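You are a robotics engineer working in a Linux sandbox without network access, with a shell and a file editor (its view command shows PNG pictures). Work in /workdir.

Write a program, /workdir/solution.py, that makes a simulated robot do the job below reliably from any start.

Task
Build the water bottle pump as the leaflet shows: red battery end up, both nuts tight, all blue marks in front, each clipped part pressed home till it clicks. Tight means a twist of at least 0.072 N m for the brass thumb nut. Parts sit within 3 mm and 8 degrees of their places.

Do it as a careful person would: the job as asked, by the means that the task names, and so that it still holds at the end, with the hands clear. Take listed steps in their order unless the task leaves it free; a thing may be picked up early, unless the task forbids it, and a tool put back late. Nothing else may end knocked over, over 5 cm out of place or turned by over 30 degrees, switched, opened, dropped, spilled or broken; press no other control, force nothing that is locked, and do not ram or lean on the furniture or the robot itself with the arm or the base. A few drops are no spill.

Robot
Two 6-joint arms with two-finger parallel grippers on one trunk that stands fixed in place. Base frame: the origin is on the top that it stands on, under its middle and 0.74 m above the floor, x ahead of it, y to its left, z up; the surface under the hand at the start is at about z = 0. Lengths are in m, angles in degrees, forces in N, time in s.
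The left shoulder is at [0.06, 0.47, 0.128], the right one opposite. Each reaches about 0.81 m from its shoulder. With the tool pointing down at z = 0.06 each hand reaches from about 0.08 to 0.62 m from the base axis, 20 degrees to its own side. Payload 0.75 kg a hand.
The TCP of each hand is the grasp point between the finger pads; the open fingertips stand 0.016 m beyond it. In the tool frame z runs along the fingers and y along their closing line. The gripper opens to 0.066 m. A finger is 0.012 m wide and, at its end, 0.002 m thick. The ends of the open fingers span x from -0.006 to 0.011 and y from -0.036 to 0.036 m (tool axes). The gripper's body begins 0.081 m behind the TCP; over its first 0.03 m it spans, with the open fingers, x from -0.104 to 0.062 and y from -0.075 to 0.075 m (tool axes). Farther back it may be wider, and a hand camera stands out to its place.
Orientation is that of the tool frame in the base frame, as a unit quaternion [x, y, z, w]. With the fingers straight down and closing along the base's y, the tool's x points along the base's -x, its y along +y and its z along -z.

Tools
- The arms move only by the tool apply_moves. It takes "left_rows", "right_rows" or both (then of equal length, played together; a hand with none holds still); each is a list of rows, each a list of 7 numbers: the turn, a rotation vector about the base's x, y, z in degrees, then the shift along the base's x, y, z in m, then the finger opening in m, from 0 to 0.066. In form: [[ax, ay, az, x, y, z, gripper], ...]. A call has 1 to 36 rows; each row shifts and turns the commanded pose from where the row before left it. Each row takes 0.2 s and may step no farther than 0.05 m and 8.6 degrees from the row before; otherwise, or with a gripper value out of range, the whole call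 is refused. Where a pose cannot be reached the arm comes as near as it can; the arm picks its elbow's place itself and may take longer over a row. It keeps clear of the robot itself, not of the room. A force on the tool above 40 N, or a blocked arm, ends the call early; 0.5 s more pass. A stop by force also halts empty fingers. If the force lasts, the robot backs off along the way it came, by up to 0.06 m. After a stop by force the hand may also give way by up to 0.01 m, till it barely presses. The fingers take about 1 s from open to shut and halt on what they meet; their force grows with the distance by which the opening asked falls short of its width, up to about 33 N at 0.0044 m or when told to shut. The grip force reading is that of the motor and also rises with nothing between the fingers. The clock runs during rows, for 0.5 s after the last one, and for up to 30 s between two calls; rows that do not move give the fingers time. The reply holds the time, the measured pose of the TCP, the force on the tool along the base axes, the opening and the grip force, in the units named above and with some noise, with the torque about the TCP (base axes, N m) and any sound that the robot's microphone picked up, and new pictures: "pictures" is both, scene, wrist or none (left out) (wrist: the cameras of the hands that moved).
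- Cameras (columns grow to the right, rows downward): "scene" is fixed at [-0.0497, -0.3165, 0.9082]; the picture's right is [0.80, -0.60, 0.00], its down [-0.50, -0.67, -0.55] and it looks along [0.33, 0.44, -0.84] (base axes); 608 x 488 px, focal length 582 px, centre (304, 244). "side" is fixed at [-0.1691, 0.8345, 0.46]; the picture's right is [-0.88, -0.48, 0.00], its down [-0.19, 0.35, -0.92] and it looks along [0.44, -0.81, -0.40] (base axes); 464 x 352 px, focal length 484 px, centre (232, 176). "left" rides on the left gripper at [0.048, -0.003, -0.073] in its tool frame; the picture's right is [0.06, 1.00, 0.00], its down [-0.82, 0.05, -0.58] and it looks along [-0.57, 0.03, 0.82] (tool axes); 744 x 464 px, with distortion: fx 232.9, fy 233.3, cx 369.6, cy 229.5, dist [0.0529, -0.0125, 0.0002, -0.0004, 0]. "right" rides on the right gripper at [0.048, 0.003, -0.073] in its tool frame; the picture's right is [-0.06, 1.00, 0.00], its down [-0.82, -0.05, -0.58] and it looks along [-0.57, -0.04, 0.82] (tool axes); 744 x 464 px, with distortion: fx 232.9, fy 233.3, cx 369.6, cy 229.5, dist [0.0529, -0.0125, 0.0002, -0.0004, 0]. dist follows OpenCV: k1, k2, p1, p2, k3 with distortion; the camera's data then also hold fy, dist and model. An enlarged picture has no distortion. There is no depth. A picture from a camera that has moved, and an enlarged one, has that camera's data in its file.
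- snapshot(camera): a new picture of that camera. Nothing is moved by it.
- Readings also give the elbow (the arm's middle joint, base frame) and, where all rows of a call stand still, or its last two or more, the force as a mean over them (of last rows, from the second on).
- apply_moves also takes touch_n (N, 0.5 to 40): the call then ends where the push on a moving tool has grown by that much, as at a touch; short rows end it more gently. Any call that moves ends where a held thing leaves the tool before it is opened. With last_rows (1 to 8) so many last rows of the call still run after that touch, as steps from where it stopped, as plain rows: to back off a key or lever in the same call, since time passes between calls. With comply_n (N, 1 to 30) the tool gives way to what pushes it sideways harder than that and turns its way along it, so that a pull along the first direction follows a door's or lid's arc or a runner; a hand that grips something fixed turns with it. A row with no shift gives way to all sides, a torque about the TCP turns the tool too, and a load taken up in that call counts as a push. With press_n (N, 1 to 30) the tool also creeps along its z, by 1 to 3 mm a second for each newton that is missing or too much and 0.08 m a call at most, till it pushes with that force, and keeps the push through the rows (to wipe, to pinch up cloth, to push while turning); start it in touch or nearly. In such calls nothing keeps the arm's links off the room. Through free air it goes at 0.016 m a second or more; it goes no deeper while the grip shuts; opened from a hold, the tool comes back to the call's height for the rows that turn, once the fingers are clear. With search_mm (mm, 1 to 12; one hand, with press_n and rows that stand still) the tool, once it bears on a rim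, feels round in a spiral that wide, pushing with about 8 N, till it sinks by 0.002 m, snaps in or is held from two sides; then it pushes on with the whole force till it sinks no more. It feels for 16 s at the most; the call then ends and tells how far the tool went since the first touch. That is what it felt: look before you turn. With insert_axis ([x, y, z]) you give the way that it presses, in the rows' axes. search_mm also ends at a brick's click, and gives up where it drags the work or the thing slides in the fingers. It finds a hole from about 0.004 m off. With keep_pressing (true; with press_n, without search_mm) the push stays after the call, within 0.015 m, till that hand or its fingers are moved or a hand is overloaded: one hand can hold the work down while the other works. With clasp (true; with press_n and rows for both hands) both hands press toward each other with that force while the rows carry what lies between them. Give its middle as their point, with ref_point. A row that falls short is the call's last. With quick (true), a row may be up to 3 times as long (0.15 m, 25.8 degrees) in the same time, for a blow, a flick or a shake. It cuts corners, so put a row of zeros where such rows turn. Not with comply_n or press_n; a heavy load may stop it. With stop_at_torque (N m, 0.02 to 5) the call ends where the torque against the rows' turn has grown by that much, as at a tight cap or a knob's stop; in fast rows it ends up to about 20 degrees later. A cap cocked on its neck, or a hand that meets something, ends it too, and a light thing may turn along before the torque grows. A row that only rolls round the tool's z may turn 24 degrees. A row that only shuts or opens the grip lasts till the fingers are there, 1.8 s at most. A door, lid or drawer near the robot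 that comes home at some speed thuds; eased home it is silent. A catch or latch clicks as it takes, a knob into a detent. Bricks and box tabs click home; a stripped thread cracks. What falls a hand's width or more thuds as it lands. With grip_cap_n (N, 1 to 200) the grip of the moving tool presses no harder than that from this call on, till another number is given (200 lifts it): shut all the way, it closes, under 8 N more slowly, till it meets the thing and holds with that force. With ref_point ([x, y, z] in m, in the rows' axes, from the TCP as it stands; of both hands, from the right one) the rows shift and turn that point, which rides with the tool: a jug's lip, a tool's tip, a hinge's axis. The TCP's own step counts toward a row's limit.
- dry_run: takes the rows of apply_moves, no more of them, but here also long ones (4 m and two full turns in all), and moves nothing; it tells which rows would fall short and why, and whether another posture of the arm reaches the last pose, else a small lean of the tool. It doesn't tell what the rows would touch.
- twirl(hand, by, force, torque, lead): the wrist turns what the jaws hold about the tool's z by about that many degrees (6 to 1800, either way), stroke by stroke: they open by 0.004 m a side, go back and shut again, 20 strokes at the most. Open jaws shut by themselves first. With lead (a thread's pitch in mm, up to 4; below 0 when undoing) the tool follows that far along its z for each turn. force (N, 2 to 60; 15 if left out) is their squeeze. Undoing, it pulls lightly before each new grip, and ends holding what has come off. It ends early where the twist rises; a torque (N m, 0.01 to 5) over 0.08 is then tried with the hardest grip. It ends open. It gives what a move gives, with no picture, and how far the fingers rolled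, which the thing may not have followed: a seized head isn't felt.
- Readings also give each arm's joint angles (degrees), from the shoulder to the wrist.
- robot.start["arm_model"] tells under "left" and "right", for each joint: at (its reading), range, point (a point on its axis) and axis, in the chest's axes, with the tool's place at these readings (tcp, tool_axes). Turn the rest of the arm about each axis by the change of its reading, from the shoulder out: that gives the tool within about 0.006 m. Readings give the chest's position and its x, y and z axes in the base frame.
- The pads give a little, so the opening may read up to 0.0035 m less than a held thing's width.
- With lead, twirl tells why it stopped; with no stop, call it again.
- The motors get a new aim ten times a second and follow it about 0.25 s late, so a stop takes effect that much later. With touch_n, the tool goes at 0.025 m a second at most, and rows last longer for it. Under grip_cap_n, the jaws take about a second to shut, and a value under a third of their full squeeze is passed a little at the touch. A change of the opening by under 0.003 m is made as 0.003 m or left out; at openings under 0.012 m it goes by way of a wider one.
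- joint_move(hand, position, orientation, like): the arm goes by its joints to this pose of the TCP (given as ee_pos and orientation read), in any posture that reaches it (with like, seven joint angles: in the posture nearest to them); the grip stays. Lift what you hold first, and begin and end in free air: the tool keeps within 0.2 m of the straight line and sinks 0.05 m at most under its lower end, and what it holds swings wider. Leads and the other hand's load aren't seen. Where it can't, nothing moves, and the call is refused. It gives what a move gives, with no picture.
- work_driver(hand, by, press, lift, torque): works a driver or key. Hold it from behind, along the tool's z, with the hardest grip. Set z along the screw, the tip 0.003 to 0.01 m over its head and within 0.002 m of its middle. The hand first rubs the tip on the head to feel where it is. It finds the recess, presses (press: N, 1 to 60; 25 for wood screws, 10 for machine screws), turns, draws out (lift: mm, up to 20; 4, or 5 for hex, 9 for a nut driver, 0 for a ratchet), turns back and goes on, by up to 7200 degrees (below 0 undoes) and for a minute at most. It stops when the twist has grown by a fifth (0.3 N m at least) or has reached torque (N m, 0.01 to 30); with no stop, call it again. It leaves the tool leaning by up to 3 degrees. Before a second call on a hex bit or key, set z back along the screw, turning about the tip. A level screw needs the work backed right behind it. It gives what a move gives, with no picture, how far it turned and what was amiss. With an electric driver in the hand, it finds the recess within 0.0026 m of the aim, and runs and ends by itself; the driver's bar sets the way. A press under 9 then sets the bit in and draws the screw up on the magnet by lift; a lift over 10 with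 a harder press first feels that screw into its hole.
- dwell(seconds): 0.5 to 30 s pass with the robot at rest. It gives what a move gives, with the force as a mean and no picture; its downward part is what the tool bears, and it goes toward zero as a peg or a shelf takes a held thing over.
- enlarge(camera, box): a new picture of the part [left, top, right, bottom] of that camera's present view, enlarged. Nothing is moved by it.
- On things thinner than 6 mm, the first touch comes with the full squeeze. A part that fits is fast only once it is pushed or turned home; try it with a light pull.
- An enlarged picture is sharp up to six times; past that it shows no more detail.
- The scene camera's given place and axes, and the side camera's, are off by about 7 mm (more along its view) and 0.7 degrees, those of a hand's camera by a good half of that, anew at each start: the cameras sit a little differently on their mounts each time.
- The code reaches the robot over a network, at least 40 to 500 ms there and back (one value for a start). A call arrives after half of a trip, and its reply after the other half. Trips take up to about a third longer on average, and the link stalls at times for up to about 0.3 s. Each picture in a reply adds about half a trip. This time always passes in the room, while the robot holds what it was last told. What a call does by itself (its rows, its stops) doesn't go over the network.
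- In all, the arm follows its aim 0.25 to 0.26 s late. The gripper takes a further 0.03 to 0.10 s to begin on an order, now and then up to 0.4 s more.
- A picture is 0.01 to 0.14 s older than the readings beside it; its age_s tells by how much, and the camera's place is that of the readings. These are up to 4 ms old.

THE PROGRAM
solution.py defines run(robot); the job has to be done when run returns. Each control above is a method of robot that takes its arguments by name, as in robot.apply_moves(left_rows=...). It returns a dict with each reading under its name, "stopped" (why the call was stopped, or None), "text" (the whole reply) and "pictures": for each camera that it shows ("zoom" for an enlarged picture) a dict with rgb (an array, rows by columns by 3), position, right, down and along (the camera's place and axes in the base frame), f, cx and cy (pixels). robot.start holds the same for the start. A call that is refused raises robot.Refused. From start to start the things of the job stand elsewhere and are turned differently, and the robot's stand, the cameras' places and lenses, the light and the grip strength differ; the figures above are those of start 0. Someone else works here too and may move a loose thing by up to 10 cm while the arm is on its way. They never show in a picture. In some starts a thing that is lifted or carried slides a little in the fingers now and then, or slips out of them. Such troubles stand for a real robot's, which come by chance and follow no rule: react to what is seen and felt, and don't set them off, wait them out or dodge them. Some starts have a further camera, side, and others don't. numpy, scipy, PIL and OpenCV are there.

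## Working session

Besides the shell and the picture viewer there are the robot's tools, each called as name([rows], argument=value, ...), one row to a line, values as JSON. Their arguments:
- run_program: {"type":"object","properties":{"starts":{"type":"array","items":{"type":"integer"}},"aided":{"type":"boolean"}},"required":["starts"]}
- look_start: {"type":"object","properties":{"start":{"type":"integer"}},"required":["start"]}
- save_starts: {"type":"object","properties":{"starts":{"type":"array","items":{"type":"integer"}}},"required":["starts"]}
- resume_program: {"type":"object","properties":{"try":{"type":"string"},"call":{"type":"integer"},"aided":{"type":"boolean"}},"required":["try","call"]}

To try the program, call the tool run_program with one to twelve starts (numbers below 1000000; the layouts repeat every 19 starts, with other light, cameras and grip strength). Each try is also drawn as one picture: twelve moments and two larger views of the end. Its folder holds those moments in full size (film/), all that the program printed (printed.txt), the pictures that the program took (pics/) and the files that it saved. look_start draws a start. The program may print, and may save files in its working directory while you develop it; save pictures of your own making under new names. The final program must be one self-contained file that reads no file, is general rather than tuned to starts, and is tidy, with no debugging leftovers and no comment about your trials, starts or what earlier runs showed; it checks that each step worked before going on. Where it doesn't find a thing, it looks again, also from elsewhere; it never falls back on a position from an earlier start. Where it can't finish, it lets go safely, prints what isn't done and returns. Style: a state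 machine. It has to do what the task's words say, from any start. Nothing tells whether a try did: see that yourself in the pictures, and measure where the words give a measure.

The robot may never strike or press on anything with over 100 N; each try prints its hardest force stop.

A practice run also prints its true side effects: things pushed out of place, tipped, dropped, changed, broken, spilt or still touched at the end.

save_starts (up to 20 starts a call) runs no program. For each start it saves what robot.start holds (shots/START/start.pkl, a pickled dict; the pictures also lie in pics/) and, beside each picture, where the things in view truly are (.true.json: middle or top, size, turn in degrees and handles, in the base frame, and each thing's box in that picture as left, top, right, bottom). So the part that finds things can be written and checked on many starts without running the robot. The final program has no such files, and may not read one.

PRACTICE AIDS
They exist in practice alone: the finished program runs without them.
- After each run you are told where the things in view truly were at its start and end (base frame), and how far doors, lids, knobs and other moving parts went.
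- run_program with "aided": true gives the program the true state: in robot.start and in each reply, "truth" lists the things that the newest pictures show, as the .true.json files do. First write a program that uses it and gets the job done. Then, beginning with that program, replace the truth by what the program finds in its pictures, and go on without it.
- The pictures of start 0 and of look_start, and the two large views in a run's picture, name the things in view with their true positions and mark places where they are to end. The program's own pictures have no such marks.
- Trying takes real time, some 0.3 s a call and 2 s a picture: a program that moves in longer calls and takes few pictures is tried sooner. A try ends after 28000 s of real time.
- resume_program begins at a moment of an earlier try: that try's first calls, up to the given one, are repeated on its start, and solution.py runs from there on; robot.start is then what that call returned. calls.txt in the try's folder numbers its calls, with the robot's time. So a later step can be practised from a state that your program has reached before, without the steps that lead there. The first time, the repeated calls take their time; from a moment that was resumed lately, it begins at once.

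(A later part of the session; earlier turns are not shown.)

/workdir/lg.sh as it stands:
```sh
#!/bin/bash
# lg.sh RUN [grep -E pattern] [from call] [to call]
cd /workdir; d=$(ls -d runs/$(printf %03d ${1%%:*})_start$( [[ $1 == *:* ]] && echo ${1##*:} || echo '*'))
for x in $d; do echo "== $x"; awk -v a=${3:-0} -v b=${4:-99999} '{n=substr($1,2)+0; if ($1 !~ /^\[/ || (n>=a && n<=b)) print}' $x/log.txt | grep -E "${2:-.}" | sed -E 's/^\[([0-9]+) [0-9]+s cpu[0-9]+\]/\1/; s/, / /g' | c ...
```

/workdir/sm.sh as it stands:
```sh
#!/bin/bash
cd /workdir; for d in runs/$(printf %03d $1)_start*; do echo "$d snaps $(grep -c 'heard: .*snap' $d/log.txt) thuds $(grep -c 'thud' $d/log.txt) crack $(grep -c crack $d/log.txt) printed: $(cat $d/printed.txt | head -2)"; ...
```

```bash
cd /workdir && export OMP_NUM_THREADS=1 OPENBLAS_NUM_THREADS=1 && ./sm.sh 54 2>&1 | cut -c1-260 | head -80
```

```text
runs/054_start154 snaps 6 thuds 0 crack 0 printed: 
   260 TROUBLE the left arm has fallen short
   270 TROUBLE the motor was not where it was expected
   280 TROUBLE the motor was not where it was expected
   288 TROUBLE the motor was not where it was expected
   296 TROUBLE the motor was not where it was expected
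   308 TROUBLE the motor was not where it was expected
   823 TROUBLE the lid was not where it was expected
runs/054_start155 snaps 6 thuds 0 crack 0 printed: 
   88 TROUBLE the valve has been moved
   97 TROUBLE the valve was not where it was expected
runs/054_start156 snaps 6 thuds 0 crack 0 printed: 
runs/054_start157 snaps 6 thuds 0 crack 0 printed: 
runs/054_start158 snaps 6 thuds 0 crack 0 printed: 
   159 TROUBLE the head was not where it was expected
runs/054_start159 snaps 6 thuds 0 crack 0 printed: 
runs/054_start160 snaps 6 thuds 0 crack 0 printed: 
   94 TROUBLE the fingers missed the valve
   102 TROUBLE the valve was not where it was expected
runs/054_start161 snaps 6 thuds 0 crack 0 printed: 
runs/054_start162 snaps 7 thuds 0 crack 0 printed: 
runs/054_start163 snaps 6 thuds 0 crack 0 printed: 
   163 TROUBLE the head has been moved
   171 TROUBLE the head was not where it was expected
   483 TROUBLE the nut was not where it was expected
runs/054_start164 snaps 6 thuds 0 crack 0 printed: 
   187 TROUBLE the head has been moved
   198 TROUBLE the head has been moved
   210 TROUBLE the head has been moved
   223 TROUBLE the head has been moved
   236 TROUBLE the head has been moved
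runs/054_start165 snaps 6 thuds 0 crack 0 printed: 
   291 TROUBLE the spacer was not where it was expected
   781 TROUBLE the spout was not where it was expected
   805 TROUBLE the spout was not where it was expected
   820 TROUBLE stopped in row 4 (right hand): the held thing left the tool; the commanded pose is now the measured one
```

```bash
cd /workdir && export OMP_NUM_THREADS=1 OPENBLAS_NUM_THREADS=1 && cat t43.py && python3 t43.py 2>&1 | tail -60 | cut -c1-220
```

```text
from dev import *
import re
rows=[]
for d in sorted(glob.glob('runs/04[4578]_*')+glob.glob('runs/05[1-9]_*')):
    if not os.path.exists(d+'/log.txt'): continue
    L=open(d+'/log.txt').read()
    res=re.findall(r'RESULT spout \S+ \[\S+ \S+ (\S+),',L);rel=re.findall(r'\[(\d+) [^\]]*\] STATE releasing spout',L)
    lid=re.findall(r'RESULT lid \S+ \[\S+ \S+ (\S+),',L)
    if not res or not os.path.exists(f'{d}/ck_{rel[0]}.pkl'): continue
    C=pickle.load(open(f'{d}/ck_{rel[0]}.pkl','rb'))
    a=[a for a in C['arms'] if a[3] is not None][0][0]
    H=inv(a['hold']);y=H[:3,1]*np.sign(H[0,1])
    pl=re.findall(r'plan spout.*held.* ([lr])\([\d,-]+ t(\d+)@(\S+) x@(\S+) p',L)[-1]
    rows.append((pl[0],int(np.sign(int(pl[3]))),round(int(pl[1])/15)*15*int(np.sign(int(pl[2]))),d[6:8]+':'+d.split('start')[1],round(-np.arctan2(y[1],y[0])/DEG,1),res,lid[-1]))
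for k,r in enumerate(sorted(rows)): print(f'{r[0]}{r[1]:+d} {r[2]:3d} {r[3]:7s} inhand {r[4]:5.1f} res {",".join(r[5]):12s}',end='\n' if k%3==2 else '|')
x=np.array([(r[4],float(r[5][0])) for r in rows if len(r[5])==1]);print();print(np.corrcoef(x.T)[0,1],x.std(0),x.mean(0),np.polyfit(*x.T,1),(x.sum(1)).std())
l-1 -15 53:145  inhand  -1.4 res 6.31        |l-1   0 44:86   inhand   1.8 res -1.73       |l-1   0 44:87   inhand   1.6 res -0.71       
l-1   0 44:88   inhand  -0.6 res 0.44        |l-1   0 44:90   inhand   0.2 res -0.03       |l-1   0 44:91   inhand   0.4 res 0.78        
l-1   0 44:93   inhand  -0.1 res 0.68        |l-1   0 44:94   inhand  -0.6 res -5.84,-1.14 |l-1   0 44:95   inhand   0.4 res -0.16       
l-1   0 44:96   inhand   0.6 res 0.72        |l-1   0 44:97   inhand   2.2 res -0.12       |l-1   0 45:100  inhand   2.9 res 0.87        
l-1   0 45:101  inhand  -0.3 res 0.17        |l-1   0 45:103  inhand   0.7 res 0.45        |l-1   0 45:104  inhand  -0.3 res 1.37        
l-1   0 45:71   inhand   0.6 res 1.19        |l-1   0 45:77   inhand   1.1 res 0.54        |l-1   0 45:78   inhand   0.9 res -0.06       
l-1   0 45:81   inhand   0.2 res -0.06       |l-1   0 45:98   inhand   2.3 res -1.29       |l-1   0 45:99   inhand   0.1 res -0.71       
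l-1   0 47:105  inhand   1.0 res -0.38       |l-1   0 47:107  inhand   0.9 res -0.01       |l-1   0 47:109  inhand   1.1 res 3.98        
l-1   0 47:110  inhand   0.2 res 0.82        |l-1   0 47:112  inhand  -0.0 res -0.01       |l-1   0 47:113  inhand   0.6 res 0.61        
l-1   0 47:114  inhand   0.2 res -0.02       |l-1   0 47:115  inhand   2.3 res -1.2        |l-1   0 47:116  inhand  -0.3 res -0.9,1.41   
l-1   0 48:106  inhand   0.8 res -0.99       |l-1   0 48:117  inhand   0.5 res 0.85        |l-1   0 48:118  inhand  -0.2 res 0.66        
l-1   0 48:119  inhand  -1.1 res -0.07       |l-1   0 48:120  inhand  -0.2 res 0.65        |l-1   0 48:122  inhand   0.3 res 0.51,0.5,0.74,0.35
l-1   0 48:123  inhand  -0.1 res 0.32        |l-1   0 48:124  inhand   0.5 res 0.05        |l-1   0 48:125  inhand   0.8 res -0.29       
l-1   0 51:131  inhand   0.4 res -0.06       |l-1   0 51:132  inhand   0.6 res -0.01       |l-1   0 51:133  inhand  -0.4 res 0.14        
l-1   0 51:134  inhand   0.5 res 0.17,0.01   |l-1   0 51:135  inhand   0.4 res 0.14        |l-1   0 51:136  inhand  -0.2 res 0.87        
l-1   0 51:137  inhand   0.3 res -0.22       |l-1   0 51:138  inhand   0.7 res -0.06       |l-1   0 51:141  inhand   0.1 res 0.88        
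l-1   0 53:143  inhand   0.1 res 0.32        |l-1   0 53:144  inhand   0.7 res 0.55        |l-1   0 53:147  inhand  -0.8 res 0.7         
l-1   0 53:148  inhand   1.3 res -0.58       |l-1   0 53:150  inhand   0.8 res -1.91       |l-1   0 53:152  inhand  -2.3 res -5.81,0.2   
l-1   0 54:154  inhand   0.4 res 1.05        |l-1   0 54:155  inhand  -0.2 res 1.13        |l-1   0 54:156  inhand  -2.1 res -0.14       
l-1   0 54:157  inhand   0.7 res 6.05,-0.54  |l-1   0 54:158  inhand   0.6 res -0.46       |l-1   0 54:160  inhand   0.6 res 0.54        
l-1   0 54:161  inhand   0.9 res 8.52        |l-1   0 54:162  inhand  -0.2 res -0.3        |l-1   0 54:163  inhand   0.7 res -0.43       
l-1   0 54:164  inhand  -0.4 res -0.13,-0.07 |l-1  15 45:102  inhand   1.7 res -0.33       |l-1  15 45:76   inhand   0.2 res -0.18       
l-1  15 51:140  inhand  -0.1 res 0.36        |l+1  15 44:92   inhand   0.6 res -1.1        |l+1  15 48:111  inhand   0.6 res -0.09       
l+1  15 48:121  inhand  -0.2 res 1.1         |l+1  15 48:130  inhand   1.6 res 1.1,0.38    |l+1  15 53:149  inhand  -2.5 res -0.43       
l+1  15 54:159  inhand   0.2 res 0.09        |r-1  30 53:151  inhand   0.5 res -0.53       |r-1  45 44:89   inhand   1.8 res 0.08        
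r-1  45 54:165  inhand   0.7 res 0.12        |r+1  45 47:108  inhand  -0.1 res -0.54       |r+1  45 53:153  inhand   0.2 res 1.73,-34.23,0.16

-0.1750032970392186 [0.9  1.48] [0.42 0.33] [-0.29  0.45] 1.592872989421467
```

```bash
cd /workdir && export OMP_NUM_THREADS=1 OPENBLAS_NUM_THREADS=1 && grep -n "spout" runs/054_start161/log.txt | head -5 | cut -c1-200; W=260 ./lg.sh 54:161 . 760 2000 | tail -70
```

```text
51:[76 141s cpu15] identify spout 0.215 1 0.697 [365.18, 131.83, 9.55]
55:[76 141s cpu17] identify spout 0.328 1 0.918 [306.1, 187.0, -3.51]
58:[76 141s cpu20] identify spout 0.479 1 0.997 [442.88, -170.74, 15.63]
60:[76 141s cpu20] identified spout
636:[735 1346s cpu84] STATE locating spout 
784    > apply_moves {} None ["left joints allow a turn about the tool's z of: [320.0 -30.0]" 'heard: snap']
784   press 14 [-0.12 0.6 -1.41] [1.5 -1.3 18.0] snap
786 STATE checking spout 
791 pump 0.735 427 [0.0 0.04 -0.54 -0.18 0.32 -0.04] [0.0 0.0 -0.67 0.1 -0.77 -0.12]
791 RESULT spout 0.628 [0.08 1.19 8.52 -0.45 0.17 -0.28]
791 STATE going_on spout 
791 STATE locating ring 
795 fits [0.9 0.9 0.9]
795 inspect ring 0.893 [-0.38 -0.1 -0.33] [333.3 -221.12 12.98] [-0.0 0.0 1.0]
795 STATE taking ring 
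795 plan ring 0.695 r(34,-22 t15@157 x@157 p15 c0.0 o4.5) r(34,1 t15@29 x@29 p15 c0.0 o3.0)
797   approach 24.0 [0.29 0.7 -0.43] [0.62 -0.95 0.02] [0.0 -0.4 0.9]
798 last look ring 0.741 306 [0.0 0.02 0.0 -0.14 -0.06 -0.18]
799   approach 15.0 [0.75 0.57 1.11] [-0.06 -0.02 -0.22] [0.2 0.4 2.0]
800   approach 9.0 [0.59 -0.88 -0.01] [-0.2 0.02 -0.47] [0.8 0.4 1.7]
801   approach 4.0 [0.09 -0.33 -0.68] [-0.08 -0.0 -0.39] [-0.2 0.3 1.7]
802   approach 0.0 [0.55 -0.89 0.38] [-0.1 -0.0 -0.51] [0.7 0.7 1.8]
803 gripped 30.2 32.0 31.5
805 hold ring [1.0 0.95 0.83] 0.706 257 [-0.24 -0.62 -0.02 -0.51 0.04 -0.05] 30.2
805 STATE carrying ring 
805 plan ring 0.299 held r(34,1 t16@30 x@29 p16 c0 o3.0)
807   approach 20.3 [0.85 -0.02 3.24] [-0.07 0.16 -0.55] [3.1 6.8 2.5]
812 gauge ring [1.0 0.95 0.83] 0.653 244 [-0.13 -0.26 0.0 0.48 0.08 -0.27] 30.2
812 pump 0.704 372 [-0.02 0.05 -0.16 0.1 -0.1 0.13] [0.0 0.0 -1.21 -0.07 -0.45 -0.04]
813   approach 17.3 [0.27 0.03 -1.84] [-0.73 0.56 -0.38] [4.8 9.4 1.7]
814   approach 14.3 [0.27 -0.35 -1.14] [-0.75 0.56 -0.28] [4.7 8.6 2.8]
815   approach 11.3 [0.32 -0.04 -0.63] [-0.71 0.45 -0.41] [4.4 8.5 1.7]
816   sink 4.0 [-0.01 -0.64 5.17] [3.3 5.1 0.1] 
817   sink 5.167 [0.31 0.07 0.27] [4.2 8.3 1.5] 
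818   sink 4.0 [0.28 -0.05 -0.23] [3.1 7.1 3.0] 
819   sink 6.5 [0.65 0.25 -0.13] [2.8 5.2 5.5] 
819 sunk ring 0 -0.127
819 STATE releasing ring 
821 STATE checking ring 
826 pump 0.762 411 [-0.01 -0.04 0.48 -0.19 0.17 -0.27] [0.0 0.0 -1.37 0.02 -0.55 0.13]
826 RESULT ring 0.787 [0.37 -0.06 0.0 0.15 0.49 0.19]
826 STATE going_on ring 
826 STATE locating key 
830 fits [0.61 0.61 0.61]
830 inspect key 0.578 [0.17 1.51 1.44] [317.49 -299.15 7.15] [0.0 -0.0 1.0]
830 STATE taking key 
830 plan key 0.392 r(32,-29 t15@-90 x@-90 p15 c0.0 o7.0) r(34,1 t15@29 x@29 p15 c0.0 o3.0)
832   approach 24.0 [0.78 0.81 0.02] [0.64 -0.7 0.04] [0.0 -0.1 2.9]
833 last look key 0.565 154 [-0.05 0.03 -0.0 0.35 0.14 -0.34]
834   approach 15.0 [0.26 -0.16 0.45] [0.19 -0.08 0.18] [0.2 -0.2 2.5]
835   approach 9.0 [-0.13 0.08 -0.54] [0.1 0.01 0.31] [-0.2 -0.1 1.2]
836   approach 4.0 [0.22 0.79 0.46] [0.17 -0.07 0.47] [0.0 -0.1 1.7]
837   approach 0.0 [-0.26 0.02 -0.08] [0.16 -0.08 0.46] [0.7 0.1 2.1]
838 gripped 21.9 23.5 30.4
840 hold key [1.0 0.67 0.68] 0.625 117 [-0.59 0.85 -0.04 0.34 -0.08 0.1] 21.9
840 STATE carrying key 
840 plan key 0.266 held r(34,1 t14@32 x@29 p14 c0 o3.0)
842   approach 17.5 [1.13 0.02 -0.2] [0.05 0.17 -0.52] [4.6 10.3 2.5]
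847 gauge key [1.0 1.01 0.89] 0.519 164 [0.6 -0.44 0.15 -0.0 0.16 -0.65] 21.9
847 pump 0.746 374 [0.05 -0.0 -0.03 -0.01 -0.35 0.08] [0.0 0.0 -0.89 -0.17 -0.38 -0.27]
848   approach 14.5 [1.56 -1.45 0.45] [0.06 0.16 -0.34] [4.8 9.2 2.2]
849   approach 11.5 [-0.35 0.41 0.48] [0.13 0.16 0.02] [5.0 9.4 1.9]
850   approach 8.5 [-0.34 -0.1 -0.33] [0.01 0.13 0.1] [3.9 8.7 1.7]
851   sink 4.0 [-0.39 0.04 4.08] [4.4 8.5 1.4] 
852   sink 4.077 [-0.3 0.25 1.08] [4.2 8.3 1.4] 
852 sunk key 0 1.08
852 STATE releasing key 
853   press 6 [-0.05 0.16 -0.3] [1.0 0.0 7.0] 
854    > apply_moves {} None ["right joints allow a turn about the tool's z of: [320.0 -30.0]" 'heard: snap']
854   press 11 [-0.48 -1.41 -1.31] [-0.5 -4.6 8.3] snap
856 STATE checking key 
861 pump 0.714 356 [-0.01 -0.0 0.06 0.06 0.26 -0.05] [0.0 0.0 -0.92 -0.18 -0.73 0.08]
861 RESULT key 0.537 [0.9 0.74 -0.0 -0.01 0.31 -0.08]
861 STATE going_on key 
861 STATE finishing None 
```

```bash
cd /workdir && cat src/j_fit.py
```

```text
# ---------------------------------------------------------------------------
# Fitting: putting a part into its seat, clipping it in or screwing it down
# ---------------------------------------------------------------------------

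PROBES = [np.zeros(3)] * 2 + [rot(EZ * 2.4 * k) @ EX * (1 + 0.1 * k) * MM for k in range(7)]
THREAD, PITCH, TIGHT = 4.2 * MM, 0.7 * MM, 0.072
STROKE, WEIGHING = 336 * DEG, 4.5 * MM
FREE_STROKES = int(THREAD / PITCH * 2 * np.pi / STROKE)
SPOUT_YAWS = [way * 5 * k ** 1.3 for k in range(9) for way in (1, -1)][1:]
GRIP_PUSHES, FIRM_PUSHES = (6, 11, 16), (8, 14, 20, 25, 30, 34)


class Fitter(Handler):
    def seat(self, part):
        return self.base.T @ part.seat

    def pump_views(self, arm, body, steep=False):
        """Views of the pump together with a body on or over it."""
        low, high = apply(self.base.T, BASE.low[2] * EZ), apply(body.T, [*body.shape.middle[:2], body.shape.high[2]])
        return self.close_ups(arm, body, (low + high) / 2, np.hypot(norm(high - low) / 2, 0.05), steep)

    def measure_pump(self, views, part, screens):
        """Find where the base, with what is clipped to it, has got to in its nest; tell whether it is there."""
        fitted = [other for other in self.parts if other.fitted]
        firm = [self.base, *(other for other in fitted if other.kind.pushes and other.name != "spout")]
        level = self.base.T @ shift(z=part.seat[2, 3] + (self.frame - self.base.T)[2, 3])
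        fit = fit_bodies(views, firm, level, spread_of([0.1, 0.1, 1], [1, 1, 0.15]), 3 * MM,
                         [body for body in screens if body not in firm])
        trace("pump", fit.score, fit.count, twist_between(level, fit.T) / UNITS, twist_between(self.frame, self.base.T) / UNITS)
        if fit.score < 0.25:
            return False
        self.base.T = pose(rot(EZ * rotvec(fit.T)[2]), fit.T[:3, 3]) @ shift(z=-part.seat[2, 3])
        for other in fitted:
            other.T = self.seat(other)
        keep(views, "pump", part.name, self.base.T)
        return True

    def gauge(self, arm):
        """Measure the pump and the part that an arm holds over it, with the help of the other hand's camera."""
        views = self.pump_views(self.other(arm), arm.load)
        self.measure_hold(arm, views)
        return self.measure_pump(views, arm.part, [arm.load, *self.screens(self.other(arm), [])])

    def line_up(self, arm, seat, height):
        """Bring the held part exactly over a pose, a little above the height where it would first touch."""
        goal, point = seat @ inv(arm.hold), arm.hold[:3, 3]
        if arm.joints(np.array([goal, shift(z=(height + 9) * MM) @ goal]))[1].min() < 0:
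            raise Trouble(f"the {arm.part.name} is held so that its seat is out of reach")
        for _ in range(4):
            arm.approach(goal, -EZ, height + np.array([9, 6, 3]), point)
            if norm((arm.load.T - seat)[:2, 3]) < 0.8 * MM:
                break

    def insert(self, touch):
        """Put the held part into its seat; where it catches, lift it and try again a little aside."""
        arm, part = touch.arm, touch.arm.part
        entry, spin = part.kind.entry, inv(self.seat(part)) @ touch.T
        bottom = 3 * MM + THREAD * (part.name == "nut") * 0.85
        self.close_in(arm, touch.tool, -EZ, (entry + 18) * MM, (entry + 12) * MM)
        if not self.gauge(arm):
            raise Trouble("the pump is not where it should be")
        height, pump_hangs_on = entry * MM, False
        for attempt, probe in enumerate(PROBES):
            if attempt in (2, 6) and height < (entry - 4) * MM:
                self.measure_hold(arm)
            elif attempt in (2, 6):
                arm.slide(0.012 * EZ, free=False)
                pump_hangs_on = not self.gauge(arm)
            seat = shift(*probe) @ self.seat(part) @ spin
            self.line_up(arm, seat, min(height / MM, entry))
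            arm.heard = ""
            height = self.sink(arm, arm.hold[:3, 3], seat[:3, 3], (2 if part.kind.pushes else -2.5) * MM)
            trace("sunk", part.name, attempt, height / MM)
            fingers_land = (height < (entry - 1.5) * MM
                            and (attempt > 1 or self.obstacles([part]).hand_gap(arm.T, arm.width) < 0.3 * MM))
            if height < bottom + 1.5 * MM * fingers_land or arm.clicked or pump_hangs_on:
                return
        self.back_off(arm, EZ, (entry + 15) * MM - height)
        raise Trouble(f"the {part.name} does not go into its seat")

    def press(self, arm, T, forces):
        """Push harder and harder till a clip is heard."""
        for force in forces:
            if not arm.clicked:
                arm.bear_down(T, force)
                trace("  press", force, (apply(arm.T, FINGERTIP) - apply(T, FINGERTIP)) / MM, arm.force, arm.heard)
        arm.relax()

    def reach_for(self, part, choices, margin, height):
        """Bring the better placed hand to a height over a seated part, as in one of some grasps; tell arm and pose."""
        spins = SPINS if part.kind.round else SPINS[:1]
        tools = np.array([self.seat(part) @ spin @ grasp.T for spin in spins for grasp in choices])
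        obstacles, opening = self.obstacles([part]), choices[0].width + 2 * margin
        crowding = [np.exp(-obstacles.hand_gap(T, opening, 3 * MM) / MM) for T in tools]
        costs = {arm: posture_costs(arm, tools) + 5 * tilts(tools) ** 2 + crowding for arm in self.arms}
        arm = min(self.arms, key=lambda arm: costs[arm].min())
        tool, arm.opening, arm.heard = tools[costs[arm].argmin()], opening, ""
        self.close_in(arm, tool, -EZ, 0.028, 0.02)
        arm.approach(tool, -EZ, np.linspace(14, height / MM, 3))
        return arm, tool

    def push_home(self, part):
        """Press a part into its clip with the fingertips; tell whether it clicked."""
        arm, tool = self.reach_for(part, part.kind.pushes, 0, 5 * MM)
        self.sink(arm, FINGERTIP, apply(tool, FINGERTIP))
        self.press(arm, tool, FIRM_PUSHES)
        self.back_off(arm, EZ, 0.02)
        return arm.clicked

    def square_up(self, part):
        """Take hold of the spout, which swivels in its seat till it is clipped in, and turn its arm the right way."""
        askew = twist_between(self.seat(part), part.T)[2]
        choices = [replace(grasp, T=turn(EZ, askew / DEG) @ grasp.T) for grasp in part.kind.pushes]
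        arm, _ = self.reach_for(part, choices, 7 * MM, 0)
        arm.grip(0)
        arm.roll_to(arm.aim[5] + askew, rows=4)
        arm.part, arm.grasp, arm.hold = part, choices[0], inv(arm.T) @ self.seat(part)

    def wind_back(self, arm, place):
        """Roll the open fingers back round a nut, and once more if they are not centred on its place by then."""
        for attempt in range(6):
            if attempt:
                arm.queue([np.r_[arm.aim[:5], 0]])
            arm.roll_to(-STROKE / 2)
            miss = place - apply(arm.T, FINGERTIP * EZ)
            trace("  centre", -miss / MM, tilts(arm.T) * 45, arm.force)
            if norm(miss[:2]) > 8 * MM:
                break
            arm.nudge(miss * [0.6, 0.6, 0.45])
            if norm(miss * [1, 1, 0.6]) < (1.7 + 0.15 * attempt) * MM:
                return
        raise Trouble("the fingers do not get round the nut")

    def screw_down(self, part):
        """Run a nut down its thread in whole strokes of the wrist, and then tighten it; tell whether it is tight."""
        arm, tool = self.reach_for(part, part.kind.grasps[:1], 4.5 * MM, 5 * MM)
        opening, place = arm.opening, apply(tool, FINGERTIP * EZ) + 2.5 * MM * EZ
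        drags, tight, gripped = [], False, True
        while gripped and not tight and len(drags) < 3 * FREE_STROKES:
            self.wind_back(arm, place)
            drags.append(-arm.torque[2])
            arm.grip(0)
            arm.nudge(-WEIGHING * EZ)
            part.strokes += 1
            if part.strokes <= FREE_STROKES:
                arm.roll_to(STROKE / 2, stop_at_torque=4 * TIGHT)
            else:
                tight = self.tighten(arm, np.median(drags))
            gripped = arm.width > 9 * MM
            trace("  stroke", arm.q[5] / DEG, (apply(arm.T, FINGERTIP * EZ) - place) / MM, arm.force, arm.torque, arm.width / MM, arm.heard)
            arm.nudge(WEIGHING * EZ)
            arm.grip(opening)
        self.back_off(arm, EZ, 0.025)
        return tight and gripped

    def tighten(self, arm, drag):
        """Roll on step by step till the noisy twist, less the wrist's own drag, is surely over what is asked."""
        excess = 0
        while excess < 2 * TIGHT and arm.aim[5] < STROKE / 2:
            arm.roll_to(min(arm.aim[5] + 14 * DEG, STROKE / 2))
            excess = max(0, excess + arm.torque[2] - drag - 1.3 * TIGHT)
            trace("  tighten", arm.q[5] / DEG, arm.torque[2], drag, arm.width / MM)
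        return excess >= 2 * TIGHT

    def examine(self, arm, part):
        """Look how a part sits in the pump; tell whether it is in its seat, but for what fastening it will make up."""
        body = Body(part.shape, self.seat(part))
        views, screens = self.pump_views(arm, body, steep=part.name == "spout"), self.screens(arm, [part])
        if not self.measure_pump(views, part, [body, *screens]):
            raise Trouble("the pump is not where it should be")
        start = shift(z=THREAD * (part.name == "nut")) @ self.seat(part)
        fits = {yaw: fit_part(views, part.shape, start @ turn(EZ, yaw), spread_of(3, [1.5, 1.5, 3]),
                              5 * MM, screens, guesses=4)
                for yaw in (SPOUT_YAWS if part.name == "spout" else (0,))}
        fit = fits[max(fits, key=lambda yaw: fits[yaw].score * fits[yaw].count ** 0.7 * (300 - abs(yaw)))]
        offset = twist_between(self.seat(part), fit.T)
        trace("RESULT", part.name, fit.score, offset / UNITS)
        keep(views, "result", part.name, fit.T)
        if fit.score < 0.27:
            return False
        part.T = fit.T
        return norm(offset[3:5]) < 3 * MM and offset[5] < (8 if part.name == "nut" or part.kind.pushes else 2.5) * MM
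```

```bash
cd /workdir && cat src/k_job.py
```

```text
# ---------------------------------------------------------------------------
# The job as a state machine: each state does its work and returns the next state
# ---------------------------------------------------------------------------

# What the numerics raise where a picture shows nothing that can be fitted.
FAILED_FITS = (ValueError, IndexError, np.linalg.LinAlgError, cv2.error)


class Job(Fitter):
    PATIENCE = 16

    def __init__(self, robot):
        super().__init__(robot)
        self.setbacks, self.trouble, self.last_seen = 0, None, None

    @property
    def part(self):
        """The part that the leaflet asks for next."""
        return next((part for part in self.parts if not part.fitted), None)

    @property
    def holder(self):
        return next((arm for arm in self.arms if arm.part), None)

    def planner(self):
        return Planner(self, self.part, self.seat(self.part))

    def getting_ready(self):
        picture = self.robot.snapshot(camera="scene")["pictures"]["scene"]
        T = board_guesses(View(picture, camera_pose(picture)))[0].T
        self.lay_out(pose(rot(EZ * rotvec(T)[2]), [*T[:2, 3], BOARD_TOP]))
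        for arm in self.arms[::-1]:
            self.park(self.other(arm))
            self.calibrate(arm)
        return self.surveying

    def surveying(self):
        self.survey()
        self.last_seen = self.frame[:3, 3]
        return self.locating

    def locating(self):
        if self.part.T is None:
            self.search(self.part, self.last_seen)
        self.inspect(self.part)
        return self.taking

    def taking(self):
        """For a part in a corner the hands keep less room to spare."""
        for slack in (0, 4 * MM, 8 * MM):
            self.fence(CLUTTER, slack)
            if shove := self.planner().shove():
                self.shove(self.part, *shove)
                self.setbacks += 0.5
                return self.locating
            if touches := self.planner().plan():
                self.take(self.part, touches[0])
                return self.carrying
        raise Trouble(f"there is no way to bring the {self.part.name} to its seat")

    def carrying(self):
        planner = self.planner()
        touch, *later = planner.plan()[1:] or [planner.laying(self.holder)]
        if touch.at_seat:
            self.insert(touch)
            return self.releasing
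        self.setbacks += 0.5
        if touch.in_air:
            self.hand_over(touch, later[0])
            return self.carrying
        self.put_down(touch)
        return self.locating

    def releasing(self):
        arm, part = self.holder, self.part
        if part.kind.pushes:
            self.press(arm, arm.T, FIRM_PUSHES if part.name in ("lid", "spout") else GRIP_PUSHES)
        self.let_go(arm)
        part.secured |= bool(part.kind.pushes) and arm.clicked
        self.setbacks += 0.5
        return self.checking

    def checking(self):
        """A part that has not clicked, or still stands proud, is pushed again, three times at the most."""
        part, (left, right) = self.part, self.arms
        seen = self.examine(right, part) or self.examine(left, part)
        if not (seen or part.secured):
            return self.locating
        if part.name == "nut":
            return self.screwing
        proud = seen and (part.T - self.seat(part))[2, 3] > 0.4 * MM
        if not part.kind.pushes or part.secured and not proud or part.pushed == 3:
            return self.going_on
        part.pushed += 1
        return self.squaring if part.name == "spout" else self.clipping

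    def screwing(self):
        self.part.secured = self.screw_down(self.part)
        if not self.part.secured:
            raise Trouble("the nut does not get tight")
        return self.going_on

    def clipping(self):
        self.part.secured |= self.push_home(self.part)
        return self.going_on if self.part.secured else self.checking

    def squaring(self):
        self.square_up(self.part)
        return self.releasing

    def going_on(self):
        part = self.part
        part.T, part.fitted = self.seat(part), True
        self.setbacks, self.doubted, self.last_seen = 0, [], self.frame[:3, 3]
        for arm in self.arms:
            arm.snags = []
        self.fence(CLUTTER)
        return self.locating if self.part else self.finishing

    def finishing(self):
        for arm in self.arms:
            self.park(arm)

    def recovering(self):
        """Get the hands clear, see whether they still hold what they should, and go on from there."""
        if self.last_seen is None:
            return self.getting_ready
        for arm in sorted(self.arms, key=lambda arm: bool(arm.part)):
            arm.snags += [arm.calibration.tool(arm.goal)] * (3 if arm.astray else 1)
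            arm.wait(1.2 if arm.part else 0.5)
            if arm.part and arm.width < 0.5 * MM:
                self.last_seen, arm.part.T, arm.part = arm.load.middle, None, None
            was_letting_go = arm.part and arm.opening > 0
            caught_something = not arm.part and arm.opening == 0 and arm.width > 0.5 * MM
            if was_letting_go or caught_something:
                self.let_go(arm)
            if self.obstacles(arm=arm).arm_gap(arm, arm.q) < 8 * MM:
                arm.trim *= 0
                arm.relax()
                self.back_off(arm, EZ if arm.part else -arm.T[:3, 2], 0.02)
        if self.holder:
            self.measure_hold(self.holder)
            return self.carrying
        if not self.part:
            return self.finishing
        place = self.last_seen if self.part.T is None else self.part.middle
        over_seat = norm((place - self.seat(self.part)[:3, 3])[:2]) < 0.045 and place[2] > 0.05
        return self.checking if over_seat else self.locating

    def giving_up(self):
        """Lay down what is held and take the hands away."""
        while arm := self.holder:
            self.put_down(self.planner().laying(arm))
        return self.finishing

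    def work(self, state):
        while state and self.setbacks < self.PATIENCE + 4:
            try:
                trace("STATE", state.__name__, self.part and self.part.name, checkpoint(self, state.__name__))
                state = state()
                if self.setbacks >= self.PATIENCE and state not in (None, self.going_on, self.finishing):
                    state = self.giving_up
            except (Trouble, self.robot.Refused, *FAILED_FITS) as trouble:
                trace("TROUBLE", trouble if isinstance(trouble, Trouble) else __import__("traceback").format_exc())
                self.setbacks, self.trouble, state = self.setbacks + 1, trouble, self.recovering
        for part in self.parts:
            if part.fitted and part.kind.pushes and not part.secured:
                print(f"The {part.name} was not heard to click.")
        if self.part:
            print(f"Not finished ({self.trouble}). Not fitted:",
                  ", ".join(part.name for part in self.parts if not part.fitted))


def run(robot):
    job = Job(robot)
    job.work(job.getting_ready)
```

```bash
cd /workdir && export OMP_NUM_THREADS=1 OPENBLAS_NUM_THREADS=1 && W=230 ./lg.sh 54:161 . 715 792 | tail -70; echo ------; grep -n "STATE.*spout" runs/053_start145/log.txt | tail -4
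```

```text
== runs/054_start161
716   approach 17.9 [1.25 -0.72 1.84] [0.17 -0.16 -0.14] [2.6 3.5 1.1]
721 gauge lid [1.0 0.96 0.83] 0.538 609 [-0.06 -0.02 -0.13 0.11 -0.52 -0.86] 55.8
721 pump 0.791 266 [-0.03 0.01 0.82 0.21 0.24 -0.14] [0.0 0.0 -1.58 -0.05 -1.09 -0.08]
722   approach 14.9 [-0.22 -0.41 -3.02] [0.11 0.21 -0.22] [-0.4 1.3 -0.7]
723   approach 11.9 [-0.05 -0.34 0.26] [0.27 0.05 -0.25] [-3.9 -7.0 -2.3]
724   approach 8.9 [0.64 0.32 -0.93] [0.29 0.06 -0.34] [1.8 4.4 1.8]
725   sink 4.0 [0.09 0.07 3.18] [3.5 5.1 0.7] 
726   sink 4.0 [0.02 0.6 1.47] [4.6 7.1 5.4] 
726 sunk lid 0 1.474
726 STATE releasing lid 
727   press 8 [0.02 -0.52 -0.21] [-1.1 -1.2 7.5] 
728    > apply_moves {} None ["right joints allow a turn about the tool's z of: [200.0 -140.0]" 'heard: snap']
728   press 14 [-0.1 -0.59 -1.53] [-0.3 -1.3 13.8] snap
730 STATE checking lid 
735 pump 0.714 217 [0.03 -0.03 -0.23 -0.23 0.68 0.11] [0.0 0.0 -0.76 0.16 -0.85 -0.14]
735 RESULT lid 0.593 [0.1 0.09 0.12 -0.03 0.21 -0.3]
735 STATE going_on lid 
735 STATE locating spout 
739 fits [0.39 0.48 0.33]
739 inspect spout 0.479 [0.85 1.39 11.16] [484.14 -176.57 17.25] [0.96 0.06 -0.29]
739 STATE taking spout 
739 plan spout 1.907 r(45,-16 t4@-70 x@-135 p105 c0.0 o7.0) r(23,3 t40@60 x@-120 p105 c0.0 o7.0) l(25,6 t65@-120 x@150 p0 c0.0 o7.0) l(35,6 t0@0 x@-91 p0 c0.0 o3.0)
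741   approach 24.0 [0.88 -0.94 0.2] [-0.01 -0.58 -0.73] [1.5 1.3 0.5]
742 last look spout 0.481 203 [-0.22 -0.05 -0.1 0.17 -0.21 -0.57]
743   approach 15.0 [-0.4 0.52 -0.75] [0.46 -0.54 -0.3] [-0.6 -1.5 0.8]
744   approach 9.0 [-0.63 0.83 -0.07] [0.46 -0.53 0.04] [1.2 -0.3 1.1]
745   approach 4.0 [-1.19 0.87 -0.57] [0.41 -0.43 0.03] [-0.2 -0.8 2.0]
746   approach 0.0 [-0.39 1.06 0.02] [0.41 -0.43 0.02] [0.3 -0.5 2.4]
747 gripped 13.6 14.7 30.8
749 hold spout [1.0 0.85 0.83] 0.556 111 [0.32 1.98 0.29 -0.24 0.13 -0.45] 13.6
749 STATE carrying spout 
749 plan spout 1.881 held r(23,3 t43@60 x@-120 p108 c0 o7.0) l(25,6 t65@-120 x@150 p0 c0.0 o7.0) l(35,6 t0@0 x@-91 p0 c0.0 o3.0)
755 gauge spout [1.0 0.99 0.88] 0.395 392 [-1.45 -0.48 0.1 0.76 -0.64 -0.68] 13.6
757   approach 24.0 [0.36 -0.3 0.53] [-0.42 -0.55 0.33] [0.2 -0.5 2.3]
758 last look spout 0.354 190 [0.18 -0.01 0.02 -0.32 0.17 0.16]
759   approach 15.0 [-0.61 0.75 1.26] [-0.12 0.22 -0.12] [0.2 0.4 1.0]
760   approach 9.0 [0.22 -0.03 0.38] [0.01 0.37 -0.5] [-3.2 2.4 -1.6]
761   approach 4.0 [0.64 0.2 -1.06] [0.27 0.51 -0.17] [2.5 -2.5 1.4]
762   approach 0.0 [-0.02 0.28 -0.31] [0.15 0.29 -0.17] [0.9 -1.0 0.6]
763 gripped 5.9 6.9 30.6
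766 hold spout [1.0 0.92 0.68] 0.59 99 [-0.32 -0.62 -0.14 -0.27 0.42 -0.06] 5.9
766 STATE carrying spout 
766 plan spout 0.06 held l(35,6 t1@-70 x@-91 p1 c0 o3.0)
769   approach 19.75 [-0.48 0.05 5.44] [-0.36 0.04 -0.44] [2.0 -4.3 3.2]
774 gauge spout [1.0 0.97 0.73] 0.449 358 [-0.55 2.39 -0.72 0.44 -0.32 -0.48] 5.9
774 pump 0.695 394 [0.06 0.1 0.33 0.17 -0.6 -0.12] [0.0 0.0 -1.0 -0.07 -0.17 0.11]
775   approach 16.75 [1.19 0.56 0.84] [-0.49 -0.5 0.51] [0.9 0.2 0.7]
776   approach 13.75 [1.33 0.56 -0.46] [-0.41 -0.42 0.61] [0.5 0.5 0.2]
777   approach 10.75 [1.06 0.88 -1.97] [-0.17 -0.34 0.62] [2.2 -3.5 0.8]
778   approach 16.75 [0.7 0.02 -3.08] [-0.09 -0.26 0.6] [-3.1 4.7 -0.3]
779   approach 13.75 [-0.16 0.3 -0.2] [0.16 -0.18 0.6] [4.9 -5.7 2.5]
780   approach 10.75 [0.04 0.06 -0.19] [0.16 -0.18 0.61] [3.4 -4.7 1.0]
781   sink 4.0 [0.21 -0.29 6.57] [4.1 -5.4 2.2] 
782   sink 5.99 [0.61 -0.13 1.66] [5.4 -6.6 3.8] 
782 sunk spout 0 1.658
782 STATE releasing spout 
783   press 8 [-0.0 0.34 -0.42] [1.1 0.4 9.7] 
784    > apply_moves {} None ["left joints allow a turn about the tool's z of: [320.0 -30.0]" 'heard: snap']
784   press 14 [-0.12 0.6 -1.41] [1.5 -1.3 18.0] snap
786 STATE checking spout 
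791 pump 0.735 427 [0.0 0.04 -0.54 -0.18 0.32 -0.04] [0.0 0.0 -0.67 0.1 -0.77 -0.12]
791 RESULT spout 0.628 [0.08 1.19 8.52 -0.45 0.17 -0.28]
791 STATE going_on spout 
791 STATE locating ring 
------
729:[839 1600s cpu128] STATE carrying spout 
749:[862 1635s cpu130] STATE releasing spout 
754:[867 1642s cpu130] STATE checking spout 
757:[872 1651s cpu132] STATE going_on spout 
```

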